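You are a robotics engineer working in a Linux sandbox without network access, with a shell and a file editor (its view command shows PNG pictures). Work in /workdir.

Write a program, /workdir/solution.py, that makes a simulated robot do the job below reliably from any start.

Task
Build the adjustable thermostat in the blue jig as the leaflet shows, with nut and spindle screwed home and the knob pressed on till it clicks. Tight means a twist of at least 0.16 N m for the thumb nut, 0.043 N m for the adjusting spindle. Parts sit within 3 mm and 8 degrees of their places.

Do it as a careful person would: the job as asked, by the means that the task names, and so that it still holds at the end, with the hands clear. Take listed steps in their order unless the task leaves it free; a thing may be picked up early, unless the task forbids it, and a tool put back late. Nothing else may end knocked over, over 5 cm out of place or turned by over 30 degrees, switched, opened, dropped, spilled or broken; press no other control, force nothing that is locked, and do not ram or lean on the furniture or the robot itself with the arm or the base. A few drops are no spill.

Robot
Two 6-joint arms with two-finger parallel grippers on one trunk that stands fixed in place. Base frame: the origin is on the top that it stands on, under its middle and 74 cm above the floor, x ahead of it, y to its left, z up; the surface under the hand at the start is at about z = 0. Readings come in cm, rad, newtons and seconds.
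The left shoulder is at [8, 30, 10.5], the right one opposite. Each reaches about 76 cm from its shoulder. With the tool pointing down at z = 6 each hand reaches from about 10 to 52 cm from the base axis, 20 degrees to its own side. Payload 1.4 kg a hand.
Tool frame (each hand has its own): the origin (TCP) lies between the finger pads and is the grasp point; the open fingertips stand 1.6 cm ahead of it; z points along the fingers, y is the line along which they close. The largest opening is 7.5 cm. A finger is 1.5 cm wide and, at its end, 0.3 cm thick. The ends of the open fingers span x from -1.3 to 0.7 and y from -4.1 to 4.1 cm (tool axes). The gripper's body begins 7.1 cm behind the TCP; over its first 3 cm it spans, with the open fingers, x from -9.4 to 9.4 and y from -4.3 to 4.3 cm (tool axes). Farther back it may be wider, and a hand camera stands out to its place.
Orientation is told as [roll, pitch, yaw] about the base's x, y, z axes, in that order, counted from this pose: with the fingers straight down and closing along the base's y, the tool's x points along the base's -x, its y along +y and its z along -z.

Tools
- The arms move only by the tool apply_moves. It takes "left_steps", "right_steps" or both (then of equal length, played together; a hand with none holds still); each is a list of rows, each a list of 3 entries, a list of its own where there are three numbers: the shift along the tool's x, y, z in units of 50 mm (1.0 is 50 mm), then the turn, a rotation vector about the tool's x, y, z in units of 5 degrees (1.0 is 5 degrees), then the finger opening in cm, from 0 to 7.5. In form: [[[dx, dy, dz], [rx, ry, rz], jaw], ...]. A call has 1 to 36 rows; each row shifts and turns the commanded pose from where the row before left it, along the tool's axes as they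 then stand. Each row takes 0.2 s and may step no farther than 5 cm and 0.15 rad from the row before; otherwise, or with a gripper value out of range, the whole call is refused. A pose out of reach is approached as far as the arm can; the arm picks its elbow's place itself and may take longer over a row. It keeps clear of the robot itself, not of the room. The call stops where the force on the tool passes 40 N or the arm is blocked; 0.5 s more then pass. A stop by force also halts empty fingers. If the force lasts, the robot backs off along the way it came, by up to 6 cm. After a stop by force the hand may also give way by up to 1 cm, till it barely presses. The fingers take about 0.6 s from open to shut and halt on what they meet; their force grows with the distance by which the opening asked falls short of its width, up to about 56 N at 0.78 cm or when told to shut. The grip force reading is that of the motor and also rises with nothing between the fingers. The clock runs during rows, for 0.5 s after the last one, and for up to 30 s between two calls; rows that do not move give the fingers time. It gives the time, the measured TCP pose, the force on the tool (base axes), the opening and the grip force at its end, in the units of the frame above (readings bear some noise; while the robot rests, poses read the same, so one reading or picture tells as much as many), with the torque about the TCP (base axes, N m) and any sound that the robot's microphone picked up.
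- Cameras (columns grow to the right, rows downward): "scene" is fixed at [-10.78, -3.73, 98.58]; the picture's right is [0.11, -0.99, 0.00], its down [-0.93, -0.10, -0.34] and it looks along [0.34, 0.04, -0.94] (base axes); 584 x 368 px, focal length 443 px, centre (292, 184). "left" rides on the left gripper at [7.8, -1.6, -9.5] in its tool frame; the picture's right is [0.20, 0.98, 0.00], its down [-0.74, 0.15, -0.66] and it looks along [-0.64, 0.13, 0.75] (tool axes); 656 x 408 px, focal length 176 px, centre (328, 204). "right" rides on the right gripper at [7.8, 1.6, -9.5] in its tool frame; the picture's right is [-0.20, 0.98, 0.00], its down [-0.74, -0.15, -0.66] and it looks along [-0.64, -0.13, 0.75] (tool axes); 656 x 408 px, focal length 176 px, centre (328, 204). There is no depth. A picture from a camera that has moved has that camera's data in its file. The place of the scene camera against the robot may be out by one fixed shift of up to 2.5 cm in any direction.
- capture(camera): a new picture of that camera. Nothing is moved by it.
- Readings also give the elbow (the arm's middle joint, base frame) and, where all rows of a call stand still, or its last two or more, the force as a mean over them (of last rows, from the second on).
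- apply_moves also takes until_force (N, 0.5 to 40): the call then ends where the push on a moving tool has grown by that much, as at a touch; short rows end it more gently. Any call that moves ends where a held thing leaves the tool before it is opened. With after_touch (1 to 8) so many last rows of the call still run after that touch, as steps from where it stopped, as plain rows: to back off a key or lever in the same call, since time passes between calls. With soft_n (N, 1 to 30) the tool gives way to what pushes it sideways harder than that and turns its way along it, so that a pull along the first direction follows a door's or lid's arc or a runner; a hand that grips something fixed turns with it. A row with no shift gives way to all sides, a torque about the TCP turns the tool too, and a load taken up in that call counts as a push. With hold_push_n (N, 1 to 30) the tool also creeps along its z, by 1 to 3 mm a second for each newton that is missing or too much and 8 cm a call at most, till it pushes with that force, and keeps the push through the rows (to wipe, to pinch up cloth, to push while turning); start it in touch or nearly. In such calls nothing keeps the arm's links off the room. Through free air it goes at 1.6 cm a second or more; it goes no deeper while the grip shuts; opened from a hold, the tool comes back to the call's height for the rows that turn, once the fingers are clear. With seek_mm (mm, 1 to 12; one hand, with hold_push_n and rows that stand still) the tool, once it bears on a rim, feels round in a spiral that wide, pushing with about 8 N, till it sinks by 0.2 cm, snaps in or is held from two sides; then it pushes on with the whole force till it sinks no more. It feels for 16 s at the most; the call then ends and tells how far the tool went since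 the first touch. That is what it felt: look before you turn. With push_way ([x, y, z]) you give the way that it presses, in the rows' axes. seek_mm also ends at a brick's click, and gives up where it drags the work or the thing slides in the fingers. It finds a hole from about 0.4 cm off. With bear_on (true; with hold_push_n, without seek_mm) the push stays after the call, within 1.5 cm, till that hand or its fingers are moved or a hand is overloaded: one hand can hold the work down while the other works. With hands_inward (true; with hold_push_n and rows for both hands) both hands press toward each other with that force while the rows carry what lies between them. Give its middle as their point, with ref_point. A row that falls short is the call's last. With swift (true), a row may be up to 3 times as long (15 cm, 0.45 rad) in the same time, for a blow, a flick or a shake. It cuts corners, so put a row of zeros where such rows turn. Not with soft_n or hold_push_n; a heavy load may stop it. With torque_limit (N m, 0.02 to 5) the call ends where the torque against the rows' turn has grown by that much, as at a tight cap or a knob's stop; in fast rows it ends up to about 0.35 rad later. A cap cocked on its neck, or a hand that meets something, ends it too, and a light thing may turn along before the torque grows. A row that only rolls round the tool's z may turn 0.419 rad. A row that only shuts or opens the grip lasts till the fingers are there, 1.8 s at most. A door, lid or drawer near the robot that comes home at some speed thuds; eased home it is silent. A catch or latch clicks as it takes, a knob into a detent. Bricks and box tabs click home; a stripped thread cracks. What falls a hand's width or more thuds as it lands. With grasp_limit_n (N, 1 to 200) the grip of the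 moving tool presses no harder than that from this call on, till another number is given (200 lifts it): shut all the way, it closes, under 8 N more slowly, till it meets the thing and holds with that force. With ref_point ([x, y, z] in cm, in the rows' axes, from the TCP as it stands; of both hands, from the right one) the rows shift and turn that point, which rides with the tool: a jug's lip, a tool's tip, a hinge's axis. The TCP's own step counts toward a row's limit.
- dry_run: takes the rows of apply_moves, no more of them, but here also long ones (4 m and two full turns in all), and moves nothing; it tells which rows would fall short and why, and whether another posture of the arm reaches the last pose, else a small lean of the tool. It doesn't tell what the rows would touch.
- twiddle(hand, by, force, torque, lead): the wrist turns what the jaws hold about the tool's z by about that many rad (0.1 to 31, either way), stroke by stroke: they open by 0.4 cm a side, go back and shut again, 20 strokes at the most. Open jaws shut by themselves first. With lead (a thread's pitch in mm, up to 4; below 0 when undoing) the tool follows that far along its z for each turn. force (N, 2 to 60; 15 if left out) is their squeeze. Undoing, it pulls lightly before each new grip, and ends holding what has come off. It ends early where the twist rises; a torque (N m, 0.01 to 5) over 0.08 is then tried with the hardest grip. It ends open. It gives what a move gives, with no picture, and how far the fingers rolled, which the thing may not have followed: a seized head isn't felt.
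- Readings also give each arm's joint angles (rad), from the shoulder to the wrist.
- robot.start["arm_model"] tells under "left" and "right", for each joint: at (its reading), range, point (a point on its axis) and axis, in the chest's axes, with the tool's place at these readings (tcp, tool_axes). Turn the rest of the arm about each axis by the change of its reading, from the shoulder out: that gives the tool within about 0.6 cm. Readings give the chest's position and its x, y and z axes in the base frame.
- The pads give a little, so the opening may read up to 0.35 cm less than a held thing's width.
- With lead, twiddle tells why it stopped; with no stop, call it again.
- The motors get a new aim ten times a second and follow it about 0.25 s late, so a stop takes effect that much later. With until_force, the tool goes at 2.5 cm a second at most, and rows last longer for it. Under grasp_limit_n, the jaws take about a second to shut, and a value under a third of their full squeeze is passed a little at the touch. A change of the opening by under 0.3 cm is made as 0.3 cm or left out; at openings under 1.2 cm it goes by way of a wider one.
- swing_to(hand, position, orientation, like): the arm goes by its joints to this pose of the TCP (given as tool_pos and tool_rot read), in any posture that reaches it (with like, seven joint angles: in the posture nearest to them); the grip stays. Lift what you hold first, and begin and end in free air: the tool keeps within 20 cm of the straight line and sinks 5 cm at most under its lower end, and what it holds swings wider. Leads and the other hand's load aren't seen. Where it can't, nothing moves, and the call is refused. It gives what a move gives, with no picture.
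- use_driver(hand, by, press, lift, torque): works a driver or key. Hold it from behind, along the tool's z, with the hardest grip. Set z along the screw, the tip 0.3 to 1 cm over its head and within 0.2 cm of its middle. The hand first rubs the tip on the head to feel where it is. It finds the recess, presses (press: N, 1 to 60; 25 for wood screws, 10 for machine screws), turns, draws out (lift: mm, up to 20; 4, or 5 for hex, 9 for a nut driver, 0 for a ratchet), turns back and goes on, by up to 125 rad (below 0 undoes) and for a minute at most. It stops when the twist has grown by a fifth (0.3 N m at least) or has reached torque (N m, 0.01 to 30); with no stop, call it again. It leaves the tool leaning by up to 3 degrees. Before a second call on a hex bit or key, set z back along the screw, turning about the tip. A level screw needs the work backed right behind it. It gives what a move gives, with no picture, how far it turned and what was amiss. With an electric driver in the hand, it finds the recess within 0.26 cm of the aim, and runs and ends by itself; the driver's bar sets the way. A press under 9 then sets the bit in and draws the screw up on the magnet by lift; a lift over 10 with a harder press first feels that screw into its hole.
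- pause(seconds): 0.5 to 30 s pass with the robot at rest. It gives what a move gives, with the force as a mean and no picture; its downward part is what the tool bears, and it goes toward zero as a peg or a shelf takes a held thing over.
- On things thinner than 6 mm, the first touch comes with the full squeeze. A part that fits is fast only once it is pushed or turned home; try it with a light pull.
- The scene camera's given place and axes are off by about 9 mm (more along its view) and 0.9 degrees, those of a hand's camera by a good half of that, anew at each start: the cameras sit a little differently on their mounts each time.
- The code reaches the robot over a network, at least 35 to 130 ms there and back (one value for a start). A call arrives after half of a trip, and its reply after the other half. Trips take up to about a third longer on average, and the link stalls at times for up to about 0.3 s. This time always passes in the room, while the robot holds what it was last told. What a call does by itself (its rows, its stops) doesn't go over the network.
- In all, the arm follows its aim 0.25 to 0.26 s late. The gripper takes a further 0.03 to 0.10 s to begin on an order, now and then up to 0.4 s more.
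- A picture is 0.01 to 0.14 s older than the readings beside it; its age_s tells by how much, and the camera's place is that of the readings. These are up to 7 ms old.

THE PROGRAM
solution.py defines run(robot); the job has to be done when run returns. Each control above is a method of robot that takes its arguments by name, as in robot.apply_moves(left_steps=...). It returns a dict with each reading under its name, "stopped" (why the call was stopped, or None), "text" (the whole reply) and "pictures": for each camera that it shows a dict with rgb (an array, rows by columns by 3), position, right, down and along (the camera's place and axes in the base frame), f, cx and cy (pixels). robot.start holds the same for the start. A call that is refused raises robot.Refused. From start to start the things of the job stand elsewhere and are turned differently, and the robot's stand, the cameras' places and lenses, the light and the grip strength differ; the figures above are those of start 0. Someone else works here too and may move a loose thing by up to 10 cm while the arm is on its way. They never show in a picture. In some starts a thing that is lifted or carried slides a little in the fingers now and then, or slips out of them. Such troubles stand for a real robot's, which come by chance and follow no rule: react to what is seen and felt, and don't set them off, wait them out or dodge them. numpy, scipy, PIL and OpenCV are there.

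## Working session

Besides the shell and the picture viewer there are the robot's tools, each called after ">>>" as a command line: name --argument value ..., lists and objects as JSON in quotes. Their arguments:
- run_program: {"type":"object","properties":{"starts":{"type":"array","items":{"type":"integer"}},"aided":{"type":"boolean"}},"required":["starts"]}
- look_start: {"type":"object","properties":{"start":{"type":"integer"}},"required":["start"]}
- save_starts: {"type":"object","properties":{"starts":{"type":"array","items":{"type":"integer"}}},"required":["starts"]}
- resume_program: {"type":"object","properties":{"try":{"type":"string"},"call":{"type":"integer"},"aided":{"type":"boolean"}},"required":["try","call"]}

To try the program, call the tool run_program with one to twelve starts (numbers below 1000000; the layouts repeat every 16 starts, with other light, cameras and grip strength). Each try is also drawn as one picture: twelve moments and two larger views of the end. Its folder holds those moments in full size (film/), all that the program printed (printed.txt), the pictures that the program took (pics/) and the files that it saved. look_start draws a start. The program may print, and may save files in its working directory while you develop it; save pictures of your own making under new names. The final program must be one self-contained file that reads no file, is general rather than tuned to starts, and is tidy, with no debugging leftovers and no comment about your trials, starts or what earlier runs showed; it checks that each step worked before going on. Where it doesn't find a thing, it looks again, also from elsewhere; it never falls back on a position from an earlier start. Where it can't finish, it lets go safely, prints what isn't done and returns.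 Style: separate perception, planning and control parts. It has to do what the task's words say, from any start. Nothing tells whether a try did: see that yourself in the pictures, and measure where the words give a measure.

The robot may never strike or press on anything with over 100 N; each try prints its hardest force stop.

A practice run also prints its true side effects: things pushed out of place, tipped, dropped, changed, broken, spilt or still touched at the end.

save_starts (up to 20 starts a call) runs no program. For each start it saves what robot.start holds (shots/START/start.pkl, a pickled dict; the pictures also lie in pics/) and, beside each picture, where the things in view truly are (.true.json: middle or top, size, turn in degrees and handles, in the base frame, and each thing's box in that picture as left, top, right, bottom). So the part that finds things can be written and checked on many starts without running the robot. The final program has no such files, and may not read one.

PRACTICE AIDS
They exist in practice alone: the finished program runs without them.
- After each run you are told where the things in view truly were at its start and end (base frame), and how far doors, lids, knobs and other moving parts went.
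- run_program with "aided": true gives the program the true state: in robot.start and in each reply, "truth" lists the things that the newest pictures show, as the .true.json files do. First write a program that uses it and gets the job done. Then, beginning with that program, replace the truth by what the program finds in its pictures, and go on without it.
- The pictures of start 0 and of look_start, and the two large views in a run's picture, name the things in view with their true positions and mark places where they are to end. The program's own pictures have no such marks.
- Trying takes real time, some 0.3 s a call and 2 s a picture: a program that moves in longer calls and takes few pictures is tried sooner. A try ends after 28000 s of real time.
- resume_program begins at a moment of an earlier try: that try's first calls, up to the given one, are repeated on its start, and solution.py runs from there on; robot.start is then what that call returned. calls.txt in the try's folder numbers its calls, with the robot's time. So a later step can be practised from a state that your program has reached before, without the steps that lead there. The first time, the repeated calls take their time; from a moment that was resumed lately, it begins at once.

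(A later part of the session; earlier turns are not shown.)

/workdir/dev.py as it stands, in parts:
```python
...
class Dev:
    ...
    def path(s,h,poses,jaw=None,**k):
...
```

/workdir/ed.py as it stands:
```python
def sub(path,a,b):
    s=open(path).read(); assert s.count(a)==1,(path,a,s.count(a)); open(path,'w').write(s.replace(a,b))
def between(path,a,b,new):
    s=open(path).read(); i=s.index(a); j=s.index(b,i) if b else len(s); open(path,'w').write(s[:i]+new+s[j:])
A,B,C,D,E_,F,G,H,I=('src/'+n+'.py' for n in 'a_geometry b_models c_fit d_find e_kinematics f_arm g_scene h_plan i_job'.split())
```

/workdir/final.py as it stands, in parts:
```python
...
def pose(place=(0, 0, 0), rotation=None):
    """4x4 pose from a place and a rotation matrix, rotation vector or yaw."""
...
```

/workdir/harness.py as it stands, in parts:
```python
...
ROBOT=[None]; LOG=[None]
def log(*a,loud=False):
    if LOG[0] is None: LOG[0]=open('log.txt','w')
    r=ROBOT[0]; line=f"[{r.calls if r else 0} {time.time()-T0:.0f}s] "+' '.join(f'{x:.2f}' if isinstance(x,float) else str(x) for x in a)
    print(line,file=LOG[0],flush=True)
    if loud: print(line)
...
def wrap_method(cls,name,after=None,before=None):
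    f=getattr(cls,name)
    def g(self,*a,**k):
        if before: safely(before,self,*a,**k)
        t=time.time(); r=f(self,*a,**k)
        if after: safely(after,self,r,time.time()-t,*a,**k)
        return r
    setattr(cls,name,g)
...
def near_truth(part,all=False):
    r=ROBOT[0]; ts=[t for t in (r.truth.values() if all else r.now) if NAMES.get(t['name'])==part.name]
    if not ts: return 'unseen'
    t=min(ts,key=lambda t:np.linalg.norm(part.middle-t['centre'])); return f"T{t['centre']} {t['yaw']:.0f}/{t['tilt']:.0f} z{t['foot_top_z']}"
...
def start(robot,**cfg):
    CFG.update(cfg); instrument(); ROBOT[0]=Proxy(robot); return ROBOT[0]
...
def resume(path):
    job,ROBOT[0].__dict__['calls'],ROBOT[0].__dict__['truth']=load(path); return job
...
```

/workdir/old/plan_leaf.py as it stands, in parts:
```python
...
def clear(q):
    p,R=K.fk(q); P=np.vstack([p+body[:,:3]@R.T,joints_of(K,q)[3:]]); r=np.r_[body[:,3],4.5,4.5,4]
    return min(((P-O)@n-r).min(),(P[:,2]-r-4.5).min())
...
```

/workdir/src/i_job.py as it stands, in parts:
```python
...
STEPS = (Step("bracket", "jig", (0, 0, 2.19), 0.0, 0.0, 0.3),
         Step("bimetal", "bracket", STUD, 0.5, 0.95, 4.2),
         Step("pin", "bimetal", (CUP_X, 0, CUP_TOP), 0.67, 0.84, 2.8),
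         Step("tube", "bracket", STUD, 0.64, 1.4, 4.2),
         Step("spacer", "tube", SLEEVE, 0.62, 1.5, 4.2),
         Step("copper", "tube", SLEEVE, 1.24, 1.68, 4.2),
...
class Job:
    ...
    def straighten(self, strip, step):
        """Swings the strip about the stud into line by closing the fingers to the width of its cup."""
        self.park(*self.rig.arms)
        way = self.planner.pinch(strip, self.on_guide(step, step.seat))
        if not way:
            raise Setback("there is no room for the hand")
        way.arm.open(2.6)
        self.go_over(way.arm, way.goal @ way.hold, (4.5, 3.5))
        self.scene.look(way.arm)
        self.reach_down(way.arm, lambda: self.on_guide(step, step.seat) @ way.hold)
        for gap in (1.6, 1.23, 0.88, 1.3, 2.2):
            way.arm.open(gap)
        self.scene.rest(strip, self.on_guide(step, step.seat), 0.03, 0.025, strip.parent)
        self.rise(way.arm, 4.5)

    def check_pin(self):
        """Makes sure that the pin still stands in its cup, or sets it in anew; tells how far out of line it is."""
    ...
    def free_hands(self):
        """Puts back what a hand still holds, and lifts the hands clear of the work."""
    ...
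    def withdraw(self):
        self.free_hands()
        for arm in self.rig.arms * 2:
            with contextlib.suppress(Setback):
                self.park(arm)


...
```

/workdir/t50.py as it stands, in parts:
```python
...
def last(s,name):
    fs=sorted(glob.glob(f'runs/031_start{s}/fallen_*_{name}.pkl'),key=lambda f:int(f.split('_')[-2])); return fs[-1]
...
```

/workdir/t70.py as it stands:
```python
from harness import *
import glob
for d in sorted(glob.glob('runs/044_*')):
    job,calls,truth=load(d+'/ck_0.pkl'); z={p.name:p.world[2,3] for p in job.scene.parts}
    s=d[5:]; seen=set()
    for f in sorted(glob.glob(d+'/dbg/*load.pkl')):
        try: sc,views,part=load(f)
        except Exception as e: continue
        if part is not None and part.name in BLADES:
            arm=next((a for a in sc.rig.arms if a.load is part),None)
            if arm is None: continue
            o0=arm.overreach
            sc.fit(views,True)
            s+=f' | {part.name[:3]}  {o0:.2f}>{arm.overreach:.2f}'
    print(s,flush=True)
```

>>> run_program --starts '[51,69,52,66]' --aided true

```text
start 51: the program ran to its end; ended at 3672 s after 4517 calls; force stops 0; side effects: none; picture: runs/045_start51/film.png
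truly, at the start (base frame, cm): thermostat bracket middle [41.6, -24.5, 2.1], turned -58.0 degrees; bimetal strip middle [20.9, 25.6, 1.8], turned -88.0 degrees; ceramic spacer middle [20.5, -9.6, 2.7], turned -90.0 degrees; copper contact blade middle [24.6, 26.8, 1.6], turned -86.0 degrees; ceramic spacer middle [27.2, -14.2, 1.9], turned -75.0 degrees; brass contact blade middle [28.2, 26.5, 1.4], turned -90.0 degrees; ceramic spacer middle [20.5, -18.4, 2.7], turned -90.0 degrees; steel bridge middle [34.3, 25.9, 1.8], turned -85.0 degrees; red stop ring middle [25.3, -18.4, 2.6], turned -90.0 degrees; thumb nut middle [14.4, -24.2, 0.6], turned 17.0 degrees; adjusting spindle middle [32.3, 15.4, 0.9], turned 85.0 degrees; black knob middle [9.4, 13.3, 0.9], turned 143.0 degrees; stiff-lead thermostat middle [32.6, -36.2, 4.7], turned -84.0 degrees; stiff-lead thermostat middle [32.6, -42.3, 4.7], turned -103.0 degrees; stiff-lead thermostat middle [26.4, -36.1, 4.7], turned -77.0 degrees; thermostat leaflet middle [49.4, 4.2, 13.3], turned -86.0 degrees
truly, at the end (base frame, cm): thermostat bracket middle [22.5, 6.0, 4.0], turned -90.0 degrees; ceramic spacer middle [22.4, 8.1, 4.3], turned 44.0 degrees; brass contact blade middle [22.4, 7.4, 3.8], turned -91.0 degrees; ceramic spacer middle [22.4, 8.1, 3.6], turned -66.0 degrees; steel bridge middle [22.4, 5.6, 5.0], turned -90.0 degrees; washer middle [22.4, 8.1, 4.9], turned 18.0 degrees; red stop ring middle [25.3, -18.4, 2.6], turned -90.0 degrees; thumb nut middle [14.4, -24.2, 0.6], turned 17.0 degrees; adjusting spindle middle [32.3, 15.4, 0.9], turned 85.0 degrees; black knob middle [9.4, 13.3, 0.9], turned 143.0 degrees; stiff-lead thermostat middle [32.6, -36.2, 4.7], turned -84.0 degrees;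 stiff-lead thermostat middle [26.4, -36.1, 4.7], turned -77.0 degrees; stiff-lead thermostat middle [26.4, -42.4, 4.7], turned -97.0 degrees; thermostat leaflet middle [49.4, 4.2, 13.3], turned -86.0 degrees; stiff-lead thermostat middle [20.2, -36.0, 4.7], turned -94.0 degrees; stiff-lead thermostat middle [20.2, -42.5, 4.7], turned -78.0 degrees
Trying again to fit the bracket: the bracket is not where it was.
Trying again to fit the bracket: the right arm was stopped: stopped in row 32 (right hand): the held thing left the tool; the commanded pose is now the measured one.
Trying again to fit the washer: dropped for a test.
Trying again to fit the washer: the fingers missed the washer.
Trying again to fit the washer: the fingers missed the washer.
Trying again to fit the washer: the fingers missed the washer.
[4503 3074s] SHIFTED [] [0.07 0.11 0.04 0.02 0.02 0.04]
[4503 3074s] END 11

start 69: the program ran to its end; ended at 2068 s after 2983 calls; force stops 0; side effects: none; picture: runs/045_start69/film.png
truly, at the start (base frame, cm): thermostat bracket middle [43.5, -3.5, 2.1], turned -86.0 degrees; bimetal strip middle [25.2, 20.7, 1.8], turned -91.0 degrees; ceramic spacer middle [25.5, -14.6, 2.7], turned -90.0 degrees; copper contact blade middle [29.8, 21.0, 1.6], turned -90.0 degrees; ceramic spacer middle [27.8, -18.7, 1.9], turned -96.0 degrees; brass contact blade middle [34.4, 20.9, 1.4], turned -92.0 degrees; ceramic spacer middle [34.8, -23.2, 1.9], turned -52.0 degrees; steel bridge middle [38.5, 21.3, 1.8], turned -84.0 degrees; washer middle [33.9, -18.7, 1.7], turned -76.0 degrees; red stop ring middle [30.3, -23.4, 2.6], turned -90.0 degrees; thumb nut middle [22.9, 10.3, 0.6], turned 13.0 degrees; adjusting spindle middle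 [39.3, 9.8, 0.9], turned -35.0 degrees; black knob middle [34.6, -4.3, 0.9], turned 62.0 degrees; stiff-lead thermostat middle [37.6, -41.2, 4.7], turned -84.0 degrees; stiff-lead thermostat middle [31.4, -41.1, 4.7], turned -77.0 degrees; stiff-lead thermostat middle [37.6, -47.3, 4.7], turned -103.0 degrees
truly, at the end (base frame, cm): thermostat bracket middle [27.5, 1.0, 4.0], turned -90.0 degrees; bimetal strip middle [27.5, 1.3, 2.8], turned -89.0 degrees; ceramic spacer middle [27.5, 3.1, 3.6], turned -45.0 degrees; copper contact blade middle [27.5, 2.8, 3.3], turned -89.0 degrees; ceramic spacer middle [27.5, 3.0, 4.3], turned 52.0 degrees; brass contact blade middle [27.5, 2.4, 3.8], turned -90.0 degrees; ceramic spacer middle [27.5, 3.0, 2.8], turned -66.0 degrees; steel bridge middle [27.4, 0.6, 5.0], turned -90.0 degrees; washer middle [27.5, 3.1, 4.9], turned -114.0 degrees; red stop ring middle [30.3, -23.4, 2.6], turned -90.0 degrees; thumb nut middle [22.9, 10.3, 0.6], turned 13.0 degrees; adjusting spindle middle [39.3, 9.8, 0.9], turned -35.0 degrees; black knob middle [34.6, -4.3, 0.9], turned 62.0 degrees; stiff-lead thermostat middle [37.6, -41.2, 4.7], turned -84.0 degrees; stiff-lead thermostat middle [31.4, -41.1, 4.7], turned -77.0 degrees; stiff-lead thermostat middle [37.6, -47.3, 4.7], turned -103.0 degrees
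Trying again to fit the washer: dropped for a test.
[2969 1791s] SHIFTED [] [0.09 0.09 0.05 0.02 0.01 0.01]
[2969 1791s] END 11

start 52: the program ran to its end; ended at 1983 s after 3180 calls; force stops 0; side effects: none; picture: runs/045_start52/film.png
truly, at the start (base frame, cm): thermostat bracket middle [9.9, 12.4, 2.1], turned 90.0 degrees; bimetal strip middle [20.4, 30.8, 1.8], turned -90.0 degrees; square ceramic tube middle [28.0, -19.0, 1.0], turned 158.0 degrees; ceramic spacer middle [20.5, -4.6, 2.7], turned -90.0 degrees; copper contact blade middle [24.5, 30.1, 1.6], turned -90.0 degrees; ceramic spacer middle [27.5, -8.2, 1.9], turned -105.0 degrees; brass contact blade middle [29.2, 30.7, 1.4], turned -99.0 degrees; ceramic spacer middle [20.5, -13.4, 2.7], turned -90.0 degrees; steel bridge middle [34.5, 31.4, 1.8], turned -81.0 degrees; washer middle [25.3, -4.6, 2.5], turned -90.0 degrees; red stop ring middle [25.3, -13.4, 2.6], turned -90.0 degrees; thumb nut middle [31.0, 4.5, 0.6], turned 163.0 degrees; adjusting spindle middle [32.0, 17.4, 0.9], turned 108.0 degrees; black knob middle [39.0, -20.9, 0.9], turned -50.0 degrees; stiff-lead thermostat middle [32.6, -31.2, 4.7], turned -84.0 degrees; stiff-lead thermostat middle [32.6, -37.3, 4.7], turned -103.0 degrees
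truly, at the end (base frame, cm): thermostat bracket middle [22.5, 11.0, 4.0], turned -90.0 degrees; bimetal strip middle [22.5, 11.3, 2.8], turned -91.0 degrees; ceramic spacer middle [22.6, 13.1, 3.6], turned -41.0 degrees; copper contact blade middle [22.6, 12.9, 3.3], turned -86.0 degrees; ceramic spacer middle [22.5, 13.1, 2.8], turned 60.0 degrees; brass contact blade middle [22.6, 12.4, 3.8], turned -89.0 degrees; ceramic spacer middle [22.6, 13.1, 4.3], turned 61.0 degrees; steel bridge middle [22.5, 10.6, 5.0], turned -90.0 degrees; washer middle [22.6, 13.1, 4.9], turned 31.0 degrees; red stop ring middle [25.3, -13.4, 2.6], turned -90.0 degrees; thumb nut middle [31.0, 4.5, 0.6], turned 163.0 degrees; adjusting spindle middle [32.0, 17.4, 0.9], turned 108.0 degrees; black knob middle [39.0, -20.9, 0.9], turned -50.0 degrees; stiff-lead thermostat middle [32.6, -31.2, 4.7], turned -84.0 degrees; stiff-lead thermostat middle [32.6, -37.3, 4.7], turned -103.0 degrees; thermostat leaflet middle [51.5, 9.8, 13.3], turned -102.0 degrees
Trying again to fit the washer: dropped for a test.
[3164 1749s] SHIFTED [] [0.1  0.09 0.05 0.02 0.01 0.01]
[3164 1749s] END 11

start 66: the program ran to its end; ended at 1830 s after 3015 calls; force stops 0; side effects: none; picture: runs/045_start66/film.png
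truly, at the start (base frame, cm): thermostat bracket middle [12.1, 0.4, 2.1], turned 0.0 degrees; bimetal strip middle [20.4, 25.8, 1.8], turned -90.0 degrees; ceramic push pin middle [37.1, 17.5, 0.7], turned -155.0 degrees; square ceramic tube middle [23.5, 16.0, 1.0], turned -2.0 degrees; ceramic spacer middle [20.5, -9.6, 2.7], turned -90.0 degrees; copper contact blade middle [25.0, 25.7, 1.6], turned -85.0 degrees; ceramic spacer middle [20.5, -14.0, 2.7], turned -90.0 degrees; brass contact blade middle [30.4, 25.8, 1.4], turned -93.0 degrees; ceramic spacer middle [28.2, -14.1, 1.9], turned -73.0 degrees; steel bridge middle [34.5, 25.4, 1.8], turned -92.0 degrees; red stop ring middle [25.3, -18.4, 2.6], turned -90.0 degrees; thumb nut middle [28.9, -24.8, 0.6], turned -112.0 degrees; adjusting spindle middle [37.2, -16.3, 0.9], turned 143.0 degrees; black knob middle [31.4, 4.2, 0.9], turned -24.0 degrees; stiff-lead thermostat middle [32.6, -36.2, 4.7], turned -84.0 degrees; stiff-lead thermostat middle [32.6, -42.3, 4.7], turned -103.0 degrees
truly, at the end (base frame, cm): thermostat bracket middle [22.5, 6.0, 4.0], turned -90.0 degrees; bimetal strip middle [22.6, 6.2, 2.8], turned -89.0 degrees; ceramic spacer middle [22.5, 8.1, 2.8], turned 149.0 degrees; copper contact blade middle [22.5, 7.8, 3.3], turned -90.0 degrees; ceramic spacer middle [22.5, 8.1, 4.3], turned 61.0 degrees; brass contact blade middle [22.5, 7.4, 3.8], turned -90.0 degrees; ceramic spacer middle [22.5, 8.1, 3.6], turned -18.0 degrees; steel bridge middle [22.6, 5.6, 5.0], turned -90.0 degrees; washer middle [22.5, 8.1, 4.9], turned -161.0 degrees; red stop ring middle [25.3, -18.4, 2.6], turned -90.0 degrees; thumb nut middle [28.9, -24.8, 0.6], turned -112.0 degrees; adjusting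 spindle middle [37.2, -16.3, 0.9], turned 143.0 degrees; black knob middle [31.4, 4.2, 0.9], turned -24.0 degrees; stiff-lead thermostat middle [32.6, -36.2, 4.7], turned -84.0 degrees; thermostat leaflet middle [53.8, 11.9, 13.3], turned -96.0 degrees; stiff-lead thermostat middle [32.6, -42.3, 4.7], turned -103.0 degrees
Trying again to fit the washer: dropped for a test.
[2999 1626s] SHIFTED [] [0.1  0.08 0.03 0.01 0.02 0.03]
[2999 1626s] END 11
```

```bash
cd /workdir; for s in 51 69 52 66; do echo "== $s: $(grep -h "PINOFF" runs/045_start$s/log.txt | sed 's/.*PINOFF//; s/T\[[^]]*\]//; s/ z\[.*//' | tr '\n' ';') $(grep -h "open 0.88" runs/045_start$s/log.txt | sed 's/.*open//' | tr '\n' ';') $(grep -h "LOWER.*False" runs/045_start$s/log.txt | sed 's/.*LOWER//' | tr '\n' ';')"; done; sed -i 's/044_/045_/' t70.py; ./py t70.py; awk '/DROPPED/{f=1} f' runs/045_start51/log.txt | grep "EDGES\|RECOVER\|transfer\|shut\|IDENT.*T\[" | sed 's/^\[[0-9 s]*\] *//' | cut -c1-170
```

```text
== 51:  0.04  -89/0; 0.00  -90/0; 0.02  -89/0;  0.88 1.48 0.20; 0.88 1.02 27.10;  brass False 0.32;
== 69:  0.04  -89/0; 0.12  -87/0; 0.04  -89/0;  0.88 1.23 0.10; 0.88 0.96 0.30;  bracket False 0.19; copper False 1.09; copper False 1.08;
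== 52:  0.02  -90/0; 0.07  -91/0; 0.09  -91/0;  0.88 1.36 3.30; 0.88 1.15 0.00; 
== 66:  0.11  -89/0; 0.07  -89/0; 0.03  -89/0;  0.88 1.17 0.00; 0.88 1.33 0.00; 
045_start51 | bim  0.35>0.34 | cop  0.26>0.36 | bra  0.34>0.33 | bra  0.38>0.38
045_start52 | bim  0.33>0.33 | cop  0.28>0.28 | bra  0.32>0.31
045_start66 | bim  0.32>0.30 | cop  0.24>0.24 | bra  0.32>0.28
045_start69 | bim  0.35>0.32 | cop  0.38>0.39 | cop  0.38>0.38 | cop  0.39>0.40 | bra  0.28>0.28
RECOVER dropped for a test T[22.5, 6.9, 4.9] 20/0 z[4.8, 5.0]
EDGES (array([22.59,  6.96,  4.94]), 'T[22.5, 6.9, 4.9] 20/0 z[4.8, 5.0]')
transfer washer [22.59  6.96  4.86] 11.1s 46 0 direct 0.65 left contact [ 0.12 -0.   -0.06] toolz [ 0.   -0.01 -1.  ] toolx [ 0.01  1.   -0.01] [-0.97 -0.25  0.  ]
shut 1.70 15.70
RECOVER the fingers missed the washer T[22.5, 6.9, 4.9] 20/0 z[4.9, 5.0]
EDGES (array([22.58,  6.96,  4.94]), 'T[22.5, 6.9, 4.9] 20/1 z[4.8, 5.0]')
transfer washer [22.58  6.96  4.85] 11.2s 41 0 direct 0.60 left contact [ 0.12 -0.   -0.06] toolz [-0.01 -0.01 -1.  ] toolx [ 0.01  1.   -0.01] [-0.7   0.71  0.  ]
shut 1.70 16.00
RECOVER the fingers missed the washer T[22.4, 6.9, 5.0] 20/1 z[4.9, 5.1]
EDGES (array([22.6 ,  6.98,  4.93]), 'T[22.4, 6.9, 4.9] 20/1 z[4.8, 5.0]')
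transfer washer [22.6   6.98  4.84] 10.5s 37 0 direct 0.69 left contact [ 0.12 -0.   -0.06] toolz [-0.   -0.01 -1.  ] toolx [ 0.01  1.   -0.01] [-0.96  0.27  0.  ]
shut 1.70 17.30
RECOVER the fingers missed the washer T[22.5, 6.9, 5.0] 21/0 z[4.9, 5.0]
EDGES (array([22.58,  6.96,  4.93]), 'T[22.4, 6.9, 4.9] 21/0 z[4.8, 5.0]')
transfer washer [22.58  6.96  4.85] 9.7s 39 0 direct 0.58 left contact [ 0.12 -0.03 -0.06] toolz [-0.   -0.01 -1.  ] toolx [ 0.26  0.96 -0.01] [ 0.01  1.   -0.  ]
shut 1.25 18.40
```

```bash
cd /workdir && for s in 51 69 52 66; do awk '/PINCH/{f=1} f&&/ open /{printf "%s>%s(%d) ",$4,$5,$6} /STRAIGHT/{f=0; printf " || "}' runs/045_start$s/log.txt; echo; done; grep -h " open 1.[0-9]" runs/045_start52/log.txt | sed 's/.*open//' | tr '\n' ';'; grep -n "def _send" -A22 src/f_arm.py
```

```text
1.60>1.77(0) 1.23>1.18(0) 0.88>1.48(0) 1.30>1.18(0)  || 1.60>1.57(0) 1.23>1.27(0) 0.88>1.02(27) 1.30>1.32(0)  || 
1.60>1.65(0) 1.23>1.35(0) 0.88>1.23(0) 1.30>1.26(0)  || 1.60>1.56(0) 1.23>1.26(0) 0.88>0.96(0) 1.30>1.35(0)  || 
1.60>1.71(0) 1.23>1.12(0) 0.88>1.36(3) 1.30>1.24(0)  || 1.60>1.77(0) 1.23>1.46(0) 0.88>1.15(0) 1.30>1.46(0)  || 
1.60>1.77(0) 1.23>1.48(0) 0.88>1.17(0) 1.30>1.17(0)  || 1.60>1.59(0) 1.23>1.17(0) 0.88>1.33(0) 1.30>1.33(0)  || 
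 1.30 1.30 0.20; 1.30 1.30 0.00; 1.29 1.30 0.10; 1.13 1.12 0.00; 1.20 1.30 0.10; 1.65 1.67 0.10; 1.51 1.52 0.10; 1.60 1.71 0.10; 1.23 1.12 0.40; 1.30 1.24 0.10; 1.60 1.77 0.00; 1.23 1.46 0.10; 1.30 1.46 0.00;163:    def _send(self, postures, **options):
164-        """Commands these joint angles, one row each."""
165-        for first in range(0, len(postures), 36):
166-            batch = postures[first:first + 36]
167-            reply = self.rig.move("apply_moves", **{self.side + "_steps": self._rows(batch)}, **options)
168-            self.command = self.kinematics.tool_pose(batch[-1])
169-            if reply["stopped"]:
170-                self.relax()
171-                raise Setback(f"the {self.side} arm was stopped: {reply['stopped']}")
172-            if "short" in reply["text"]:
173-                self.relax()
174-                raise Balk(f"the {self.side} arm fell short")
175-        return reply
176-
177-    def relax(self):
178-        """Sets the command to where the arm is, so that it presses on nothing."""
179-        here = self.kinematics.tool_pose(self.q - SAG)
180-        self.rig.move("swing_to", hand=self.side, position=here[:3, 3].tolist(),
181-                      orientation=Rotation.from_matrix(here[:3, :3] @ TOOL_DOWN).as_euler("xyz").tolist(),
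182-                      like=np.insert(self.q, 2, 0.0).tolist())
183-        self.command, self.dead_zone = here, np.array([DEAD_ZONE, DEAD_ZONE])
184-
185-    def objection(self, postures):
```

```bash
cd /workdir && cat > e_tmp.py <<'E'
from ed import *
sub(I,'for gap in (1.6, 1.23, 0.88, 1.3, 2.2):','for gap in (1.6, 0.8, 0.8, 0.8, 1.4, 2.2):')
E
python3 e_tmp.py; grep "CHECKPOINT 7" runs/045_start66/log.txt; cat > solution.py <<'E'
import sys; sys.path.insert(0,'/workdir')
from harness import *
def run(robot):
    robot=start(robot); job=resume('/workdir/runs/045_start66/ck_7.pkl'); og=Job.on_guide; off=[0.]
    Job.on_guide=lambda s,step,h: og(s,step,h)@pose(rotation=off[0]*(step.name=='bimetal'))
    G=[]; wrap_method(Arm,'open',lambda s,r,dt,g:g<1.7 and G.append(f"{s.gap:.2f}({ROBOT[0].last[s.side+'_grasp_force']:.0f})"))
    for a in (4.5,0,-4.5,0,5,0,-5,0):
        off[0]=np.radians(a); G.clear()
        try: job.straighten(job.stack[1],STEPS[1])
        except Setback as e: log(e,loud=True); job.free_hands()
        off[0]=0.; r=job.check_pin(); log(a,f'{r:.2f}',near_truth(job.stack[1])[:28],*G,loud=True)
    job.withdraw()
E
```

```text
[1776 877s] CHECKPOINT 7 call 1776
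```

>>> resume_program --try "045_start66" --call 1776 --aided true

```text
start 66: the program crashed; ended at 2380 s after 788 calls; force stops 0; side effects: none; picture: runs/046_start66/film.png
truly, at the start (base frame, cm): thermostat bracket middle [12.1, 0.4, 2.1], turned 0.0 degrees; bimetal strip middle [20.4, 25.8, 1.8], turned -90.0 degrees; ceramic push pin middle [37.1, 17.5, 0.7], turned -155.0 degrees; square ceramic tube middle [23.5, 16.0, 1.0], turned -2.0 degrees; ceramic spacer middle [20.5, -9.6, 2.7], turned -90.0 degrees; copper contact blade middle [25.0, 25.7, 1.6], turned -85.0 degrees; ceramic spacer middle [20.5, -14.0, 2.7], turned -90.0 degrees; brass contact blade middle [30.4, 25.8, 1.4], turned -93.0 degrees; ceramic spacer middle [28.2, -14.1, 1.9], turned -73.0 degrees; steel bridge middle [34.5, 25.4, 1.8], turned -92.0 degrees; red stop ring middle [25.3, -18.4, 2.6], turned -90.0 degrees; thumb nut middle [28.9, -24.8, 0.6], turned -112.0 degrees; adjusting spindle middle [37.2, -16.3, 0.9], turned 143.0 degrees; black knob middle [31.4, 4.2, 0.9], turned -24.0 degrees; stiff-lead thermostat middle [32.6, -36.2, 4.7], turned -84.0 degrees; stiff-lead thermostat middle [32.6, -42.3, 4.7], turned -103.0 degrees
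truly, at the end (base frame, cm): thermostat bracket middle [22.5, 6.0, 4.0], turned -90.0 degrees; bimetal strip middle [22.6, 6.3, 2.8], turned -86.0 degrees; ceramic push pin middle [22.7, 4.1, 3.2], turned 25.0 degrees; square ceramic tube middle [22.4, 8.2, 3.6], turned -87.0 degrees; ceramic spacer middle [22.4, 8.2, 2.9], turned 153.0 degrees; copper contact blade middle [22.4, 7.9, 3.4], turned -84.0 degrees; ceramic spacer middle [20.5, -14.0, 2.7], turned -90.0 degrees; ceramic spacer middle [22.4, 8.2, 3.6], turned -12.0 degrees; steel bridge middle [34.5, 25.4, 1.8], turned -92.0 degrees; red stop ring middle [25.3, -18.4, 2.6], turned -90.0 degrees; thumb nut middle [28.9, -24.8, 0.6], turned -112.0 degrees; adjusting spindle middle [37.2, -16.3, 0.9], turned 143.0 degrees; black knob middle [31.4, 4.2, 0.9], turned -24.0 degrees; thermostat leaflet middle [53.8, 11.9, 13.3], turned -96.0 degrees; stiff-lead thermostat middle [26.4, -36.1, 4.7], turned -77.0 degrees; stiff-lead thermostat middle [20.2, -36.0, 4.7], turned -94.0 degrees
[1782 638s] there is no room for the hand
[1797 649s] 4.50 0.09 T[22.5, 6.2, 2.8] -89/0 z[2.
[1855 691s] 0 0.00 T[22.5, 6.3, 2.8] -90/0 z[2. 1.77(0) 1.04(15) 1.04(16) 1.04(16) 1.46(0)
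Setting the pin in anew: the pin is not to be seen on its seat.
Traceback (most recent call last):
  File "/workdir/src/i_job.py", line 581, in check_pin
    self.check_seat(pin, step)
    ~~~~~~~~~~~~~~~^^^^^^^^^^^
  File "/workdir/src/i_job.py", line 525, in check_seat
    raise Setback(f"the {part.name} is not to be seen on its seat")
f_arm.Setback: the pin is not to be seen on its seat

During handling of the above exception, another exception occurred:

Traceback (most recent call last):
  File "solution.py", line 11, in run
    off[0]=0.; r=job.check_pin(); log(a,f'{r:.2f}',near_truth(job.stack[1])[:28],*G,loud=True)
                 ~~~~~~~~~~~~~^^
  File "/workdir/src/i_job.py", line 584, in check_pin
    self.carry_out(step)
    ~~~~~~~~~~~~~~^^^^^^
  File "/workdir/harness.py", line 63, in g
    t=time.time(); r=f(self,*a,**k)
                     ~^^^^^^^^^^^^^
  File "/workdir/src/i_job.py", line 632, in carry_out
    self.persist(f"fit the {step.name}", lambda: self.fit_part(step))
    ~~~~~~~~~~~~^^^^^^^^^^^^^^^^^^^^^^^^^^^^^^^^^^^^^^^^^^^^^^^^^^^^^
  File "/workdir/src/i_job.py", line 621, in persist
    if action():
       ~~~~~~^^
  File "/workdir/src/i_job.py", line 632, in <lambda>
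    self.persist(f"fit the {step.name}", lambda: self.fit_part(step))
                                                 ~~~~~~~~~~~~~^^^^^^
  File "/workdir/harness.py", line 63, in g
    t=time.time(); r=f(self,*a,**k)
                     ~^^^^^^^^^^^^^
  File "/workdir/src/i_job.py", line 534, in fit_part
    part = self.locate(step.name)
  File "/workdir/src/i_job.py", line 253, in locate
    raise Failure(f"the {name} is nowhere to be seen")
i_job.Failure: the pin is nowhere to be seen
```

```bash
cd /workdir && awk '/0 0.00 T/{f=1} f' runs/046_start66/log.txt | grep -v "route\|objection" | sed 's/ part \[.*//; s/^\[[0-9 s]*\] *//' | cut -c1-150 | head -42; grep IDENT runs/046_start66/log.txt | cut -c1-90 | tail -12; ls runs/046_start66/dbg/*m.jpg
```

```text
0 0.00 T[22.5, 6.3, 2.8] -90/0 z[2. 1.77(0) 1.04(15) 1.04(16) 1.04(16) 1.46(0)
PINCH T[22.5, 6.3, 2.8] -90/0 z[2.4, 3.1]
pinchway 2.8s -2.46 right [-0.01 -0.09 -1.  ] [-0.08 -0.99  0.09]
look12 pin=0.88/16 jig=0.93/295 r[-1.8 0.4 0.2|5 -2 -1]
settle True 2 [-0.5 -0.9 21.9|-8 6 3] -> [0.9 -0.3 0.7|-12 5 0]
look13 pin=0.63/19 jig=0.98/264 r[-0.3 -0.5 0.2|2 -1 1]
settle True 3 [0.5 0.2 9.5|-15 6 -1] -> [-0.0 -0.1 0.7|-7 -14 13]
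look14 pin=0.65/20 jig=0.96/255 r[0.2 -0.3 0.0|1 -0 2]
settle True 1 [-0.8 0.2 7.6|-9 -14 11] -> [-0.4 -0.1 -0.1|-9 -11 4]
look15 pin=0.61/23 jig=0.96/252 r[-0.4 -0.2 0.2|1 0 -1]
settle False 2 [0.3 -0.1 -3.5|-0 -0 -0] -> [-0.3 0.0 -2.4|1 -1 -9]
settle False 2 [0.1 -0.1 -6.9|1 -1 -9] -> [-0.3 -0.3 -2.9|3 5 1]
STRAIGHT T[22.6, 6.3, 2.8] -86/0 z[2.4, 3.1]
look16 pin=0.24/17 jig=0.96/250 l[-0.0 -0.0 0.0|0 0 -0] r[-0.4 -0.3 0.0|2 -1 1]
viewpoint left 0.5s [22.95  3.95  3.11] [-5.98  0.85  7.55]
look17 pin=0.60/43 jig=0.67/269 l[-0.6 -0.3 0.2|-4 -2 -2]
viewpoint left 0.7s [22.95  3.95  3.11] [-3.43  4.64  6.95]
look18 pin=0.45/44 jig=0.85/205 l[-1.0 0.9 0.6|0 2 -1]
viewpoint left 0.7s [22.95  3.95  3.11] [-5.57 -1.28  5.62]
look19 pin=0.28/64 jig=0.67/209 l[-0.1 0.0 -0.3|-3 -1 1]
RELOCATE pin 5 0.42 -> 0.76/166 [-2.5 -2.8 0.6|85 9 65] HELD[-7 1 0|0/6 y0]
EXAMINE pin 0.42/165x5 1.22 [0.4 5.1 0.1|24 -123 -2372] tilt 5.6 T[22.7, 4.1, 3.2] 25/0 z[2.6, 3.9]
look20 pin=0.73/64 jig=0.67/207 l[0.0 0.0 0.0|0 0 0] r[0.0 -0.0 0.0|-0 0 0]
viewpoint left 0.6s [22.95  3.97  3.16] [2.17 5.64 5.78]
look21 pin=0.40/42 jig=0.91/147 l[-1.5 -0.8 1.1|2 -2 -3]
viewpoint left 1.0s [22.95  3.97  3.16] [ 4.91 -1.65  6.33]
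look22 pin=0.09/47 jig=0.64/184 l[-1.1 -0.6 0.6|0 -2 -2]
viewpoint left 1.3s [22.95  3.97  3.16] [-3.22  4.1   6.23]
look23 pin=0.29/48 jig=0.79/199 l[-0.9 -1.1 -0.6|-1 2 3]
EXAMINE pin 0.33/199x5 0.53 [-0.1 0.6 -0.6|8 -25 1] tilt 1.5 T[22.7, 4.1, 3.2] 25/0 z[2.6, 3.9]
viewpoint left 0.5s [22.93  7.26  1.  ] [-3.53  3.62 21.45]
look24 jig=0.88/351 board=0.98/225 rack=0.97/121 l[-0.5 0.1 -0.1|-1 2 0]
viewpoint left 1.0s [15.91  5.2   1.  ] [ 3.29  6.93 16.34]
look25 jig=0.97/69 l[-1.6 -0.1 0.6|1 -4 2]
viewpoint left 0.8s [27.91 -0.26  1.  ] [ 2.49 -3.62 20.05]
look26 jig=0.97/157 board=0.76/235 l[-1.8 -1.0 -1.1|-1 -2 3]
viewpoint left 0.6s [23.32  6.51  1.  ] [-7.71  2.53 18.74]
look27 jig=0.95/312 board=0.93/202 l[-1.3 0.5 0.5|-3 2 -4]
viewpoint right 0.4s [23.39  6.67  1.  ] [-8.22  3.02 17.91]
look28 jig=0.92/357 board=0.96/151 rack=0.95/184 r[-1.0 -0.2 -1.0|-5 1 -1]
viewpoint right 0.5s [23.5   0.91  1.  ] [-2.95 -1.64 18.63]
look29 jig=0.95/437 board=0.54/105 rack=0.93/225 r[-1.2 -1.0 -0.2|-0 -5 -2]
[2065 916s] IDENT pin 8 6.5s ['0.85', '0.79', '0.79'] 2 None
[2106 963s] IDENT pin 14 9.2s ['0.77', '0.74', '0.73'] 2 None
[2227 1086s] IDENT pin 21 8.9s ['0.95', '0.89', '0.81'] 2 None
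[2255 1122s] IDENT pin 25 10.1s ['0.78', '0.76', '0.71'] 2 None
[2289 1165s] IDENT pin 29 9.7s ['0.72', '0.65', '0.60'] 2 None
[2293 1183s] IDENT pin 30 12.0s ['0.65', '0.65', '0.60'] 2 None
[2416 1309s] IDENT pin 21 5.8s ['0.87', '0.79', '0.75'] 2 None
[2457 1354s] IDENT pin 27 8.0s ['0.75', '0.73', '0.72'] 2 None
[2465 1372s] IDENT pin 28 8.7s ['0.75', '0.73', '0.71'] 2 None
[2470 1387s] IDENT pin 29 9.0s ['0.75', '0.74', '0.73'] 2 None
[2524 1440s] IDENT pin 9 6.3s ['0.71', '0.70', '0.70'] 2 None
[2564 1483s] IDENT pin 15 7.7s ['0.69', '0.68', '0.63'] 2 None
runs/046_start66/dbg/0001m.jpg
runs/046_start66/dbg/0002m.jpg
runs/046_start66/dbg/0003m.jpg
runs/046_start66/dbg/0004m.jpg
runs/046_start66/dbg/0009m.jpg
runs/046_start66/dbg/0010m.jpg
runs/046_start66/dbg/0011m.jpg
runs/046_start66/dbg/0016m.jpg
runs/046_start66/dbg/0017m.jpg
runs/046_start66/dbg/0018m.jpg
runs/046_start66/dbg/0019m.jpg
runs/046_start66/dbg/0020m.jpg
runs/046_start66/dbg/0021m.jpg
runs/046_start66/dbg/0022m.jpg
runs/046_start66/dbg/0023m.jpg
```

```bash
cd /workdir && ./py - <<'E'
import cv2,numpy as np
ims=[cv2.imread(f'runs/046_start66/dbg/{n:04d}m.jpg') for n in (19,23)]
cv2.imwrite('v/m.png',cv2.resize(np.vstack(ims),None,fx=.7,fy=.7,interpolation=cv2.INTER_AREA))
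E
```

```text
(no output)
```

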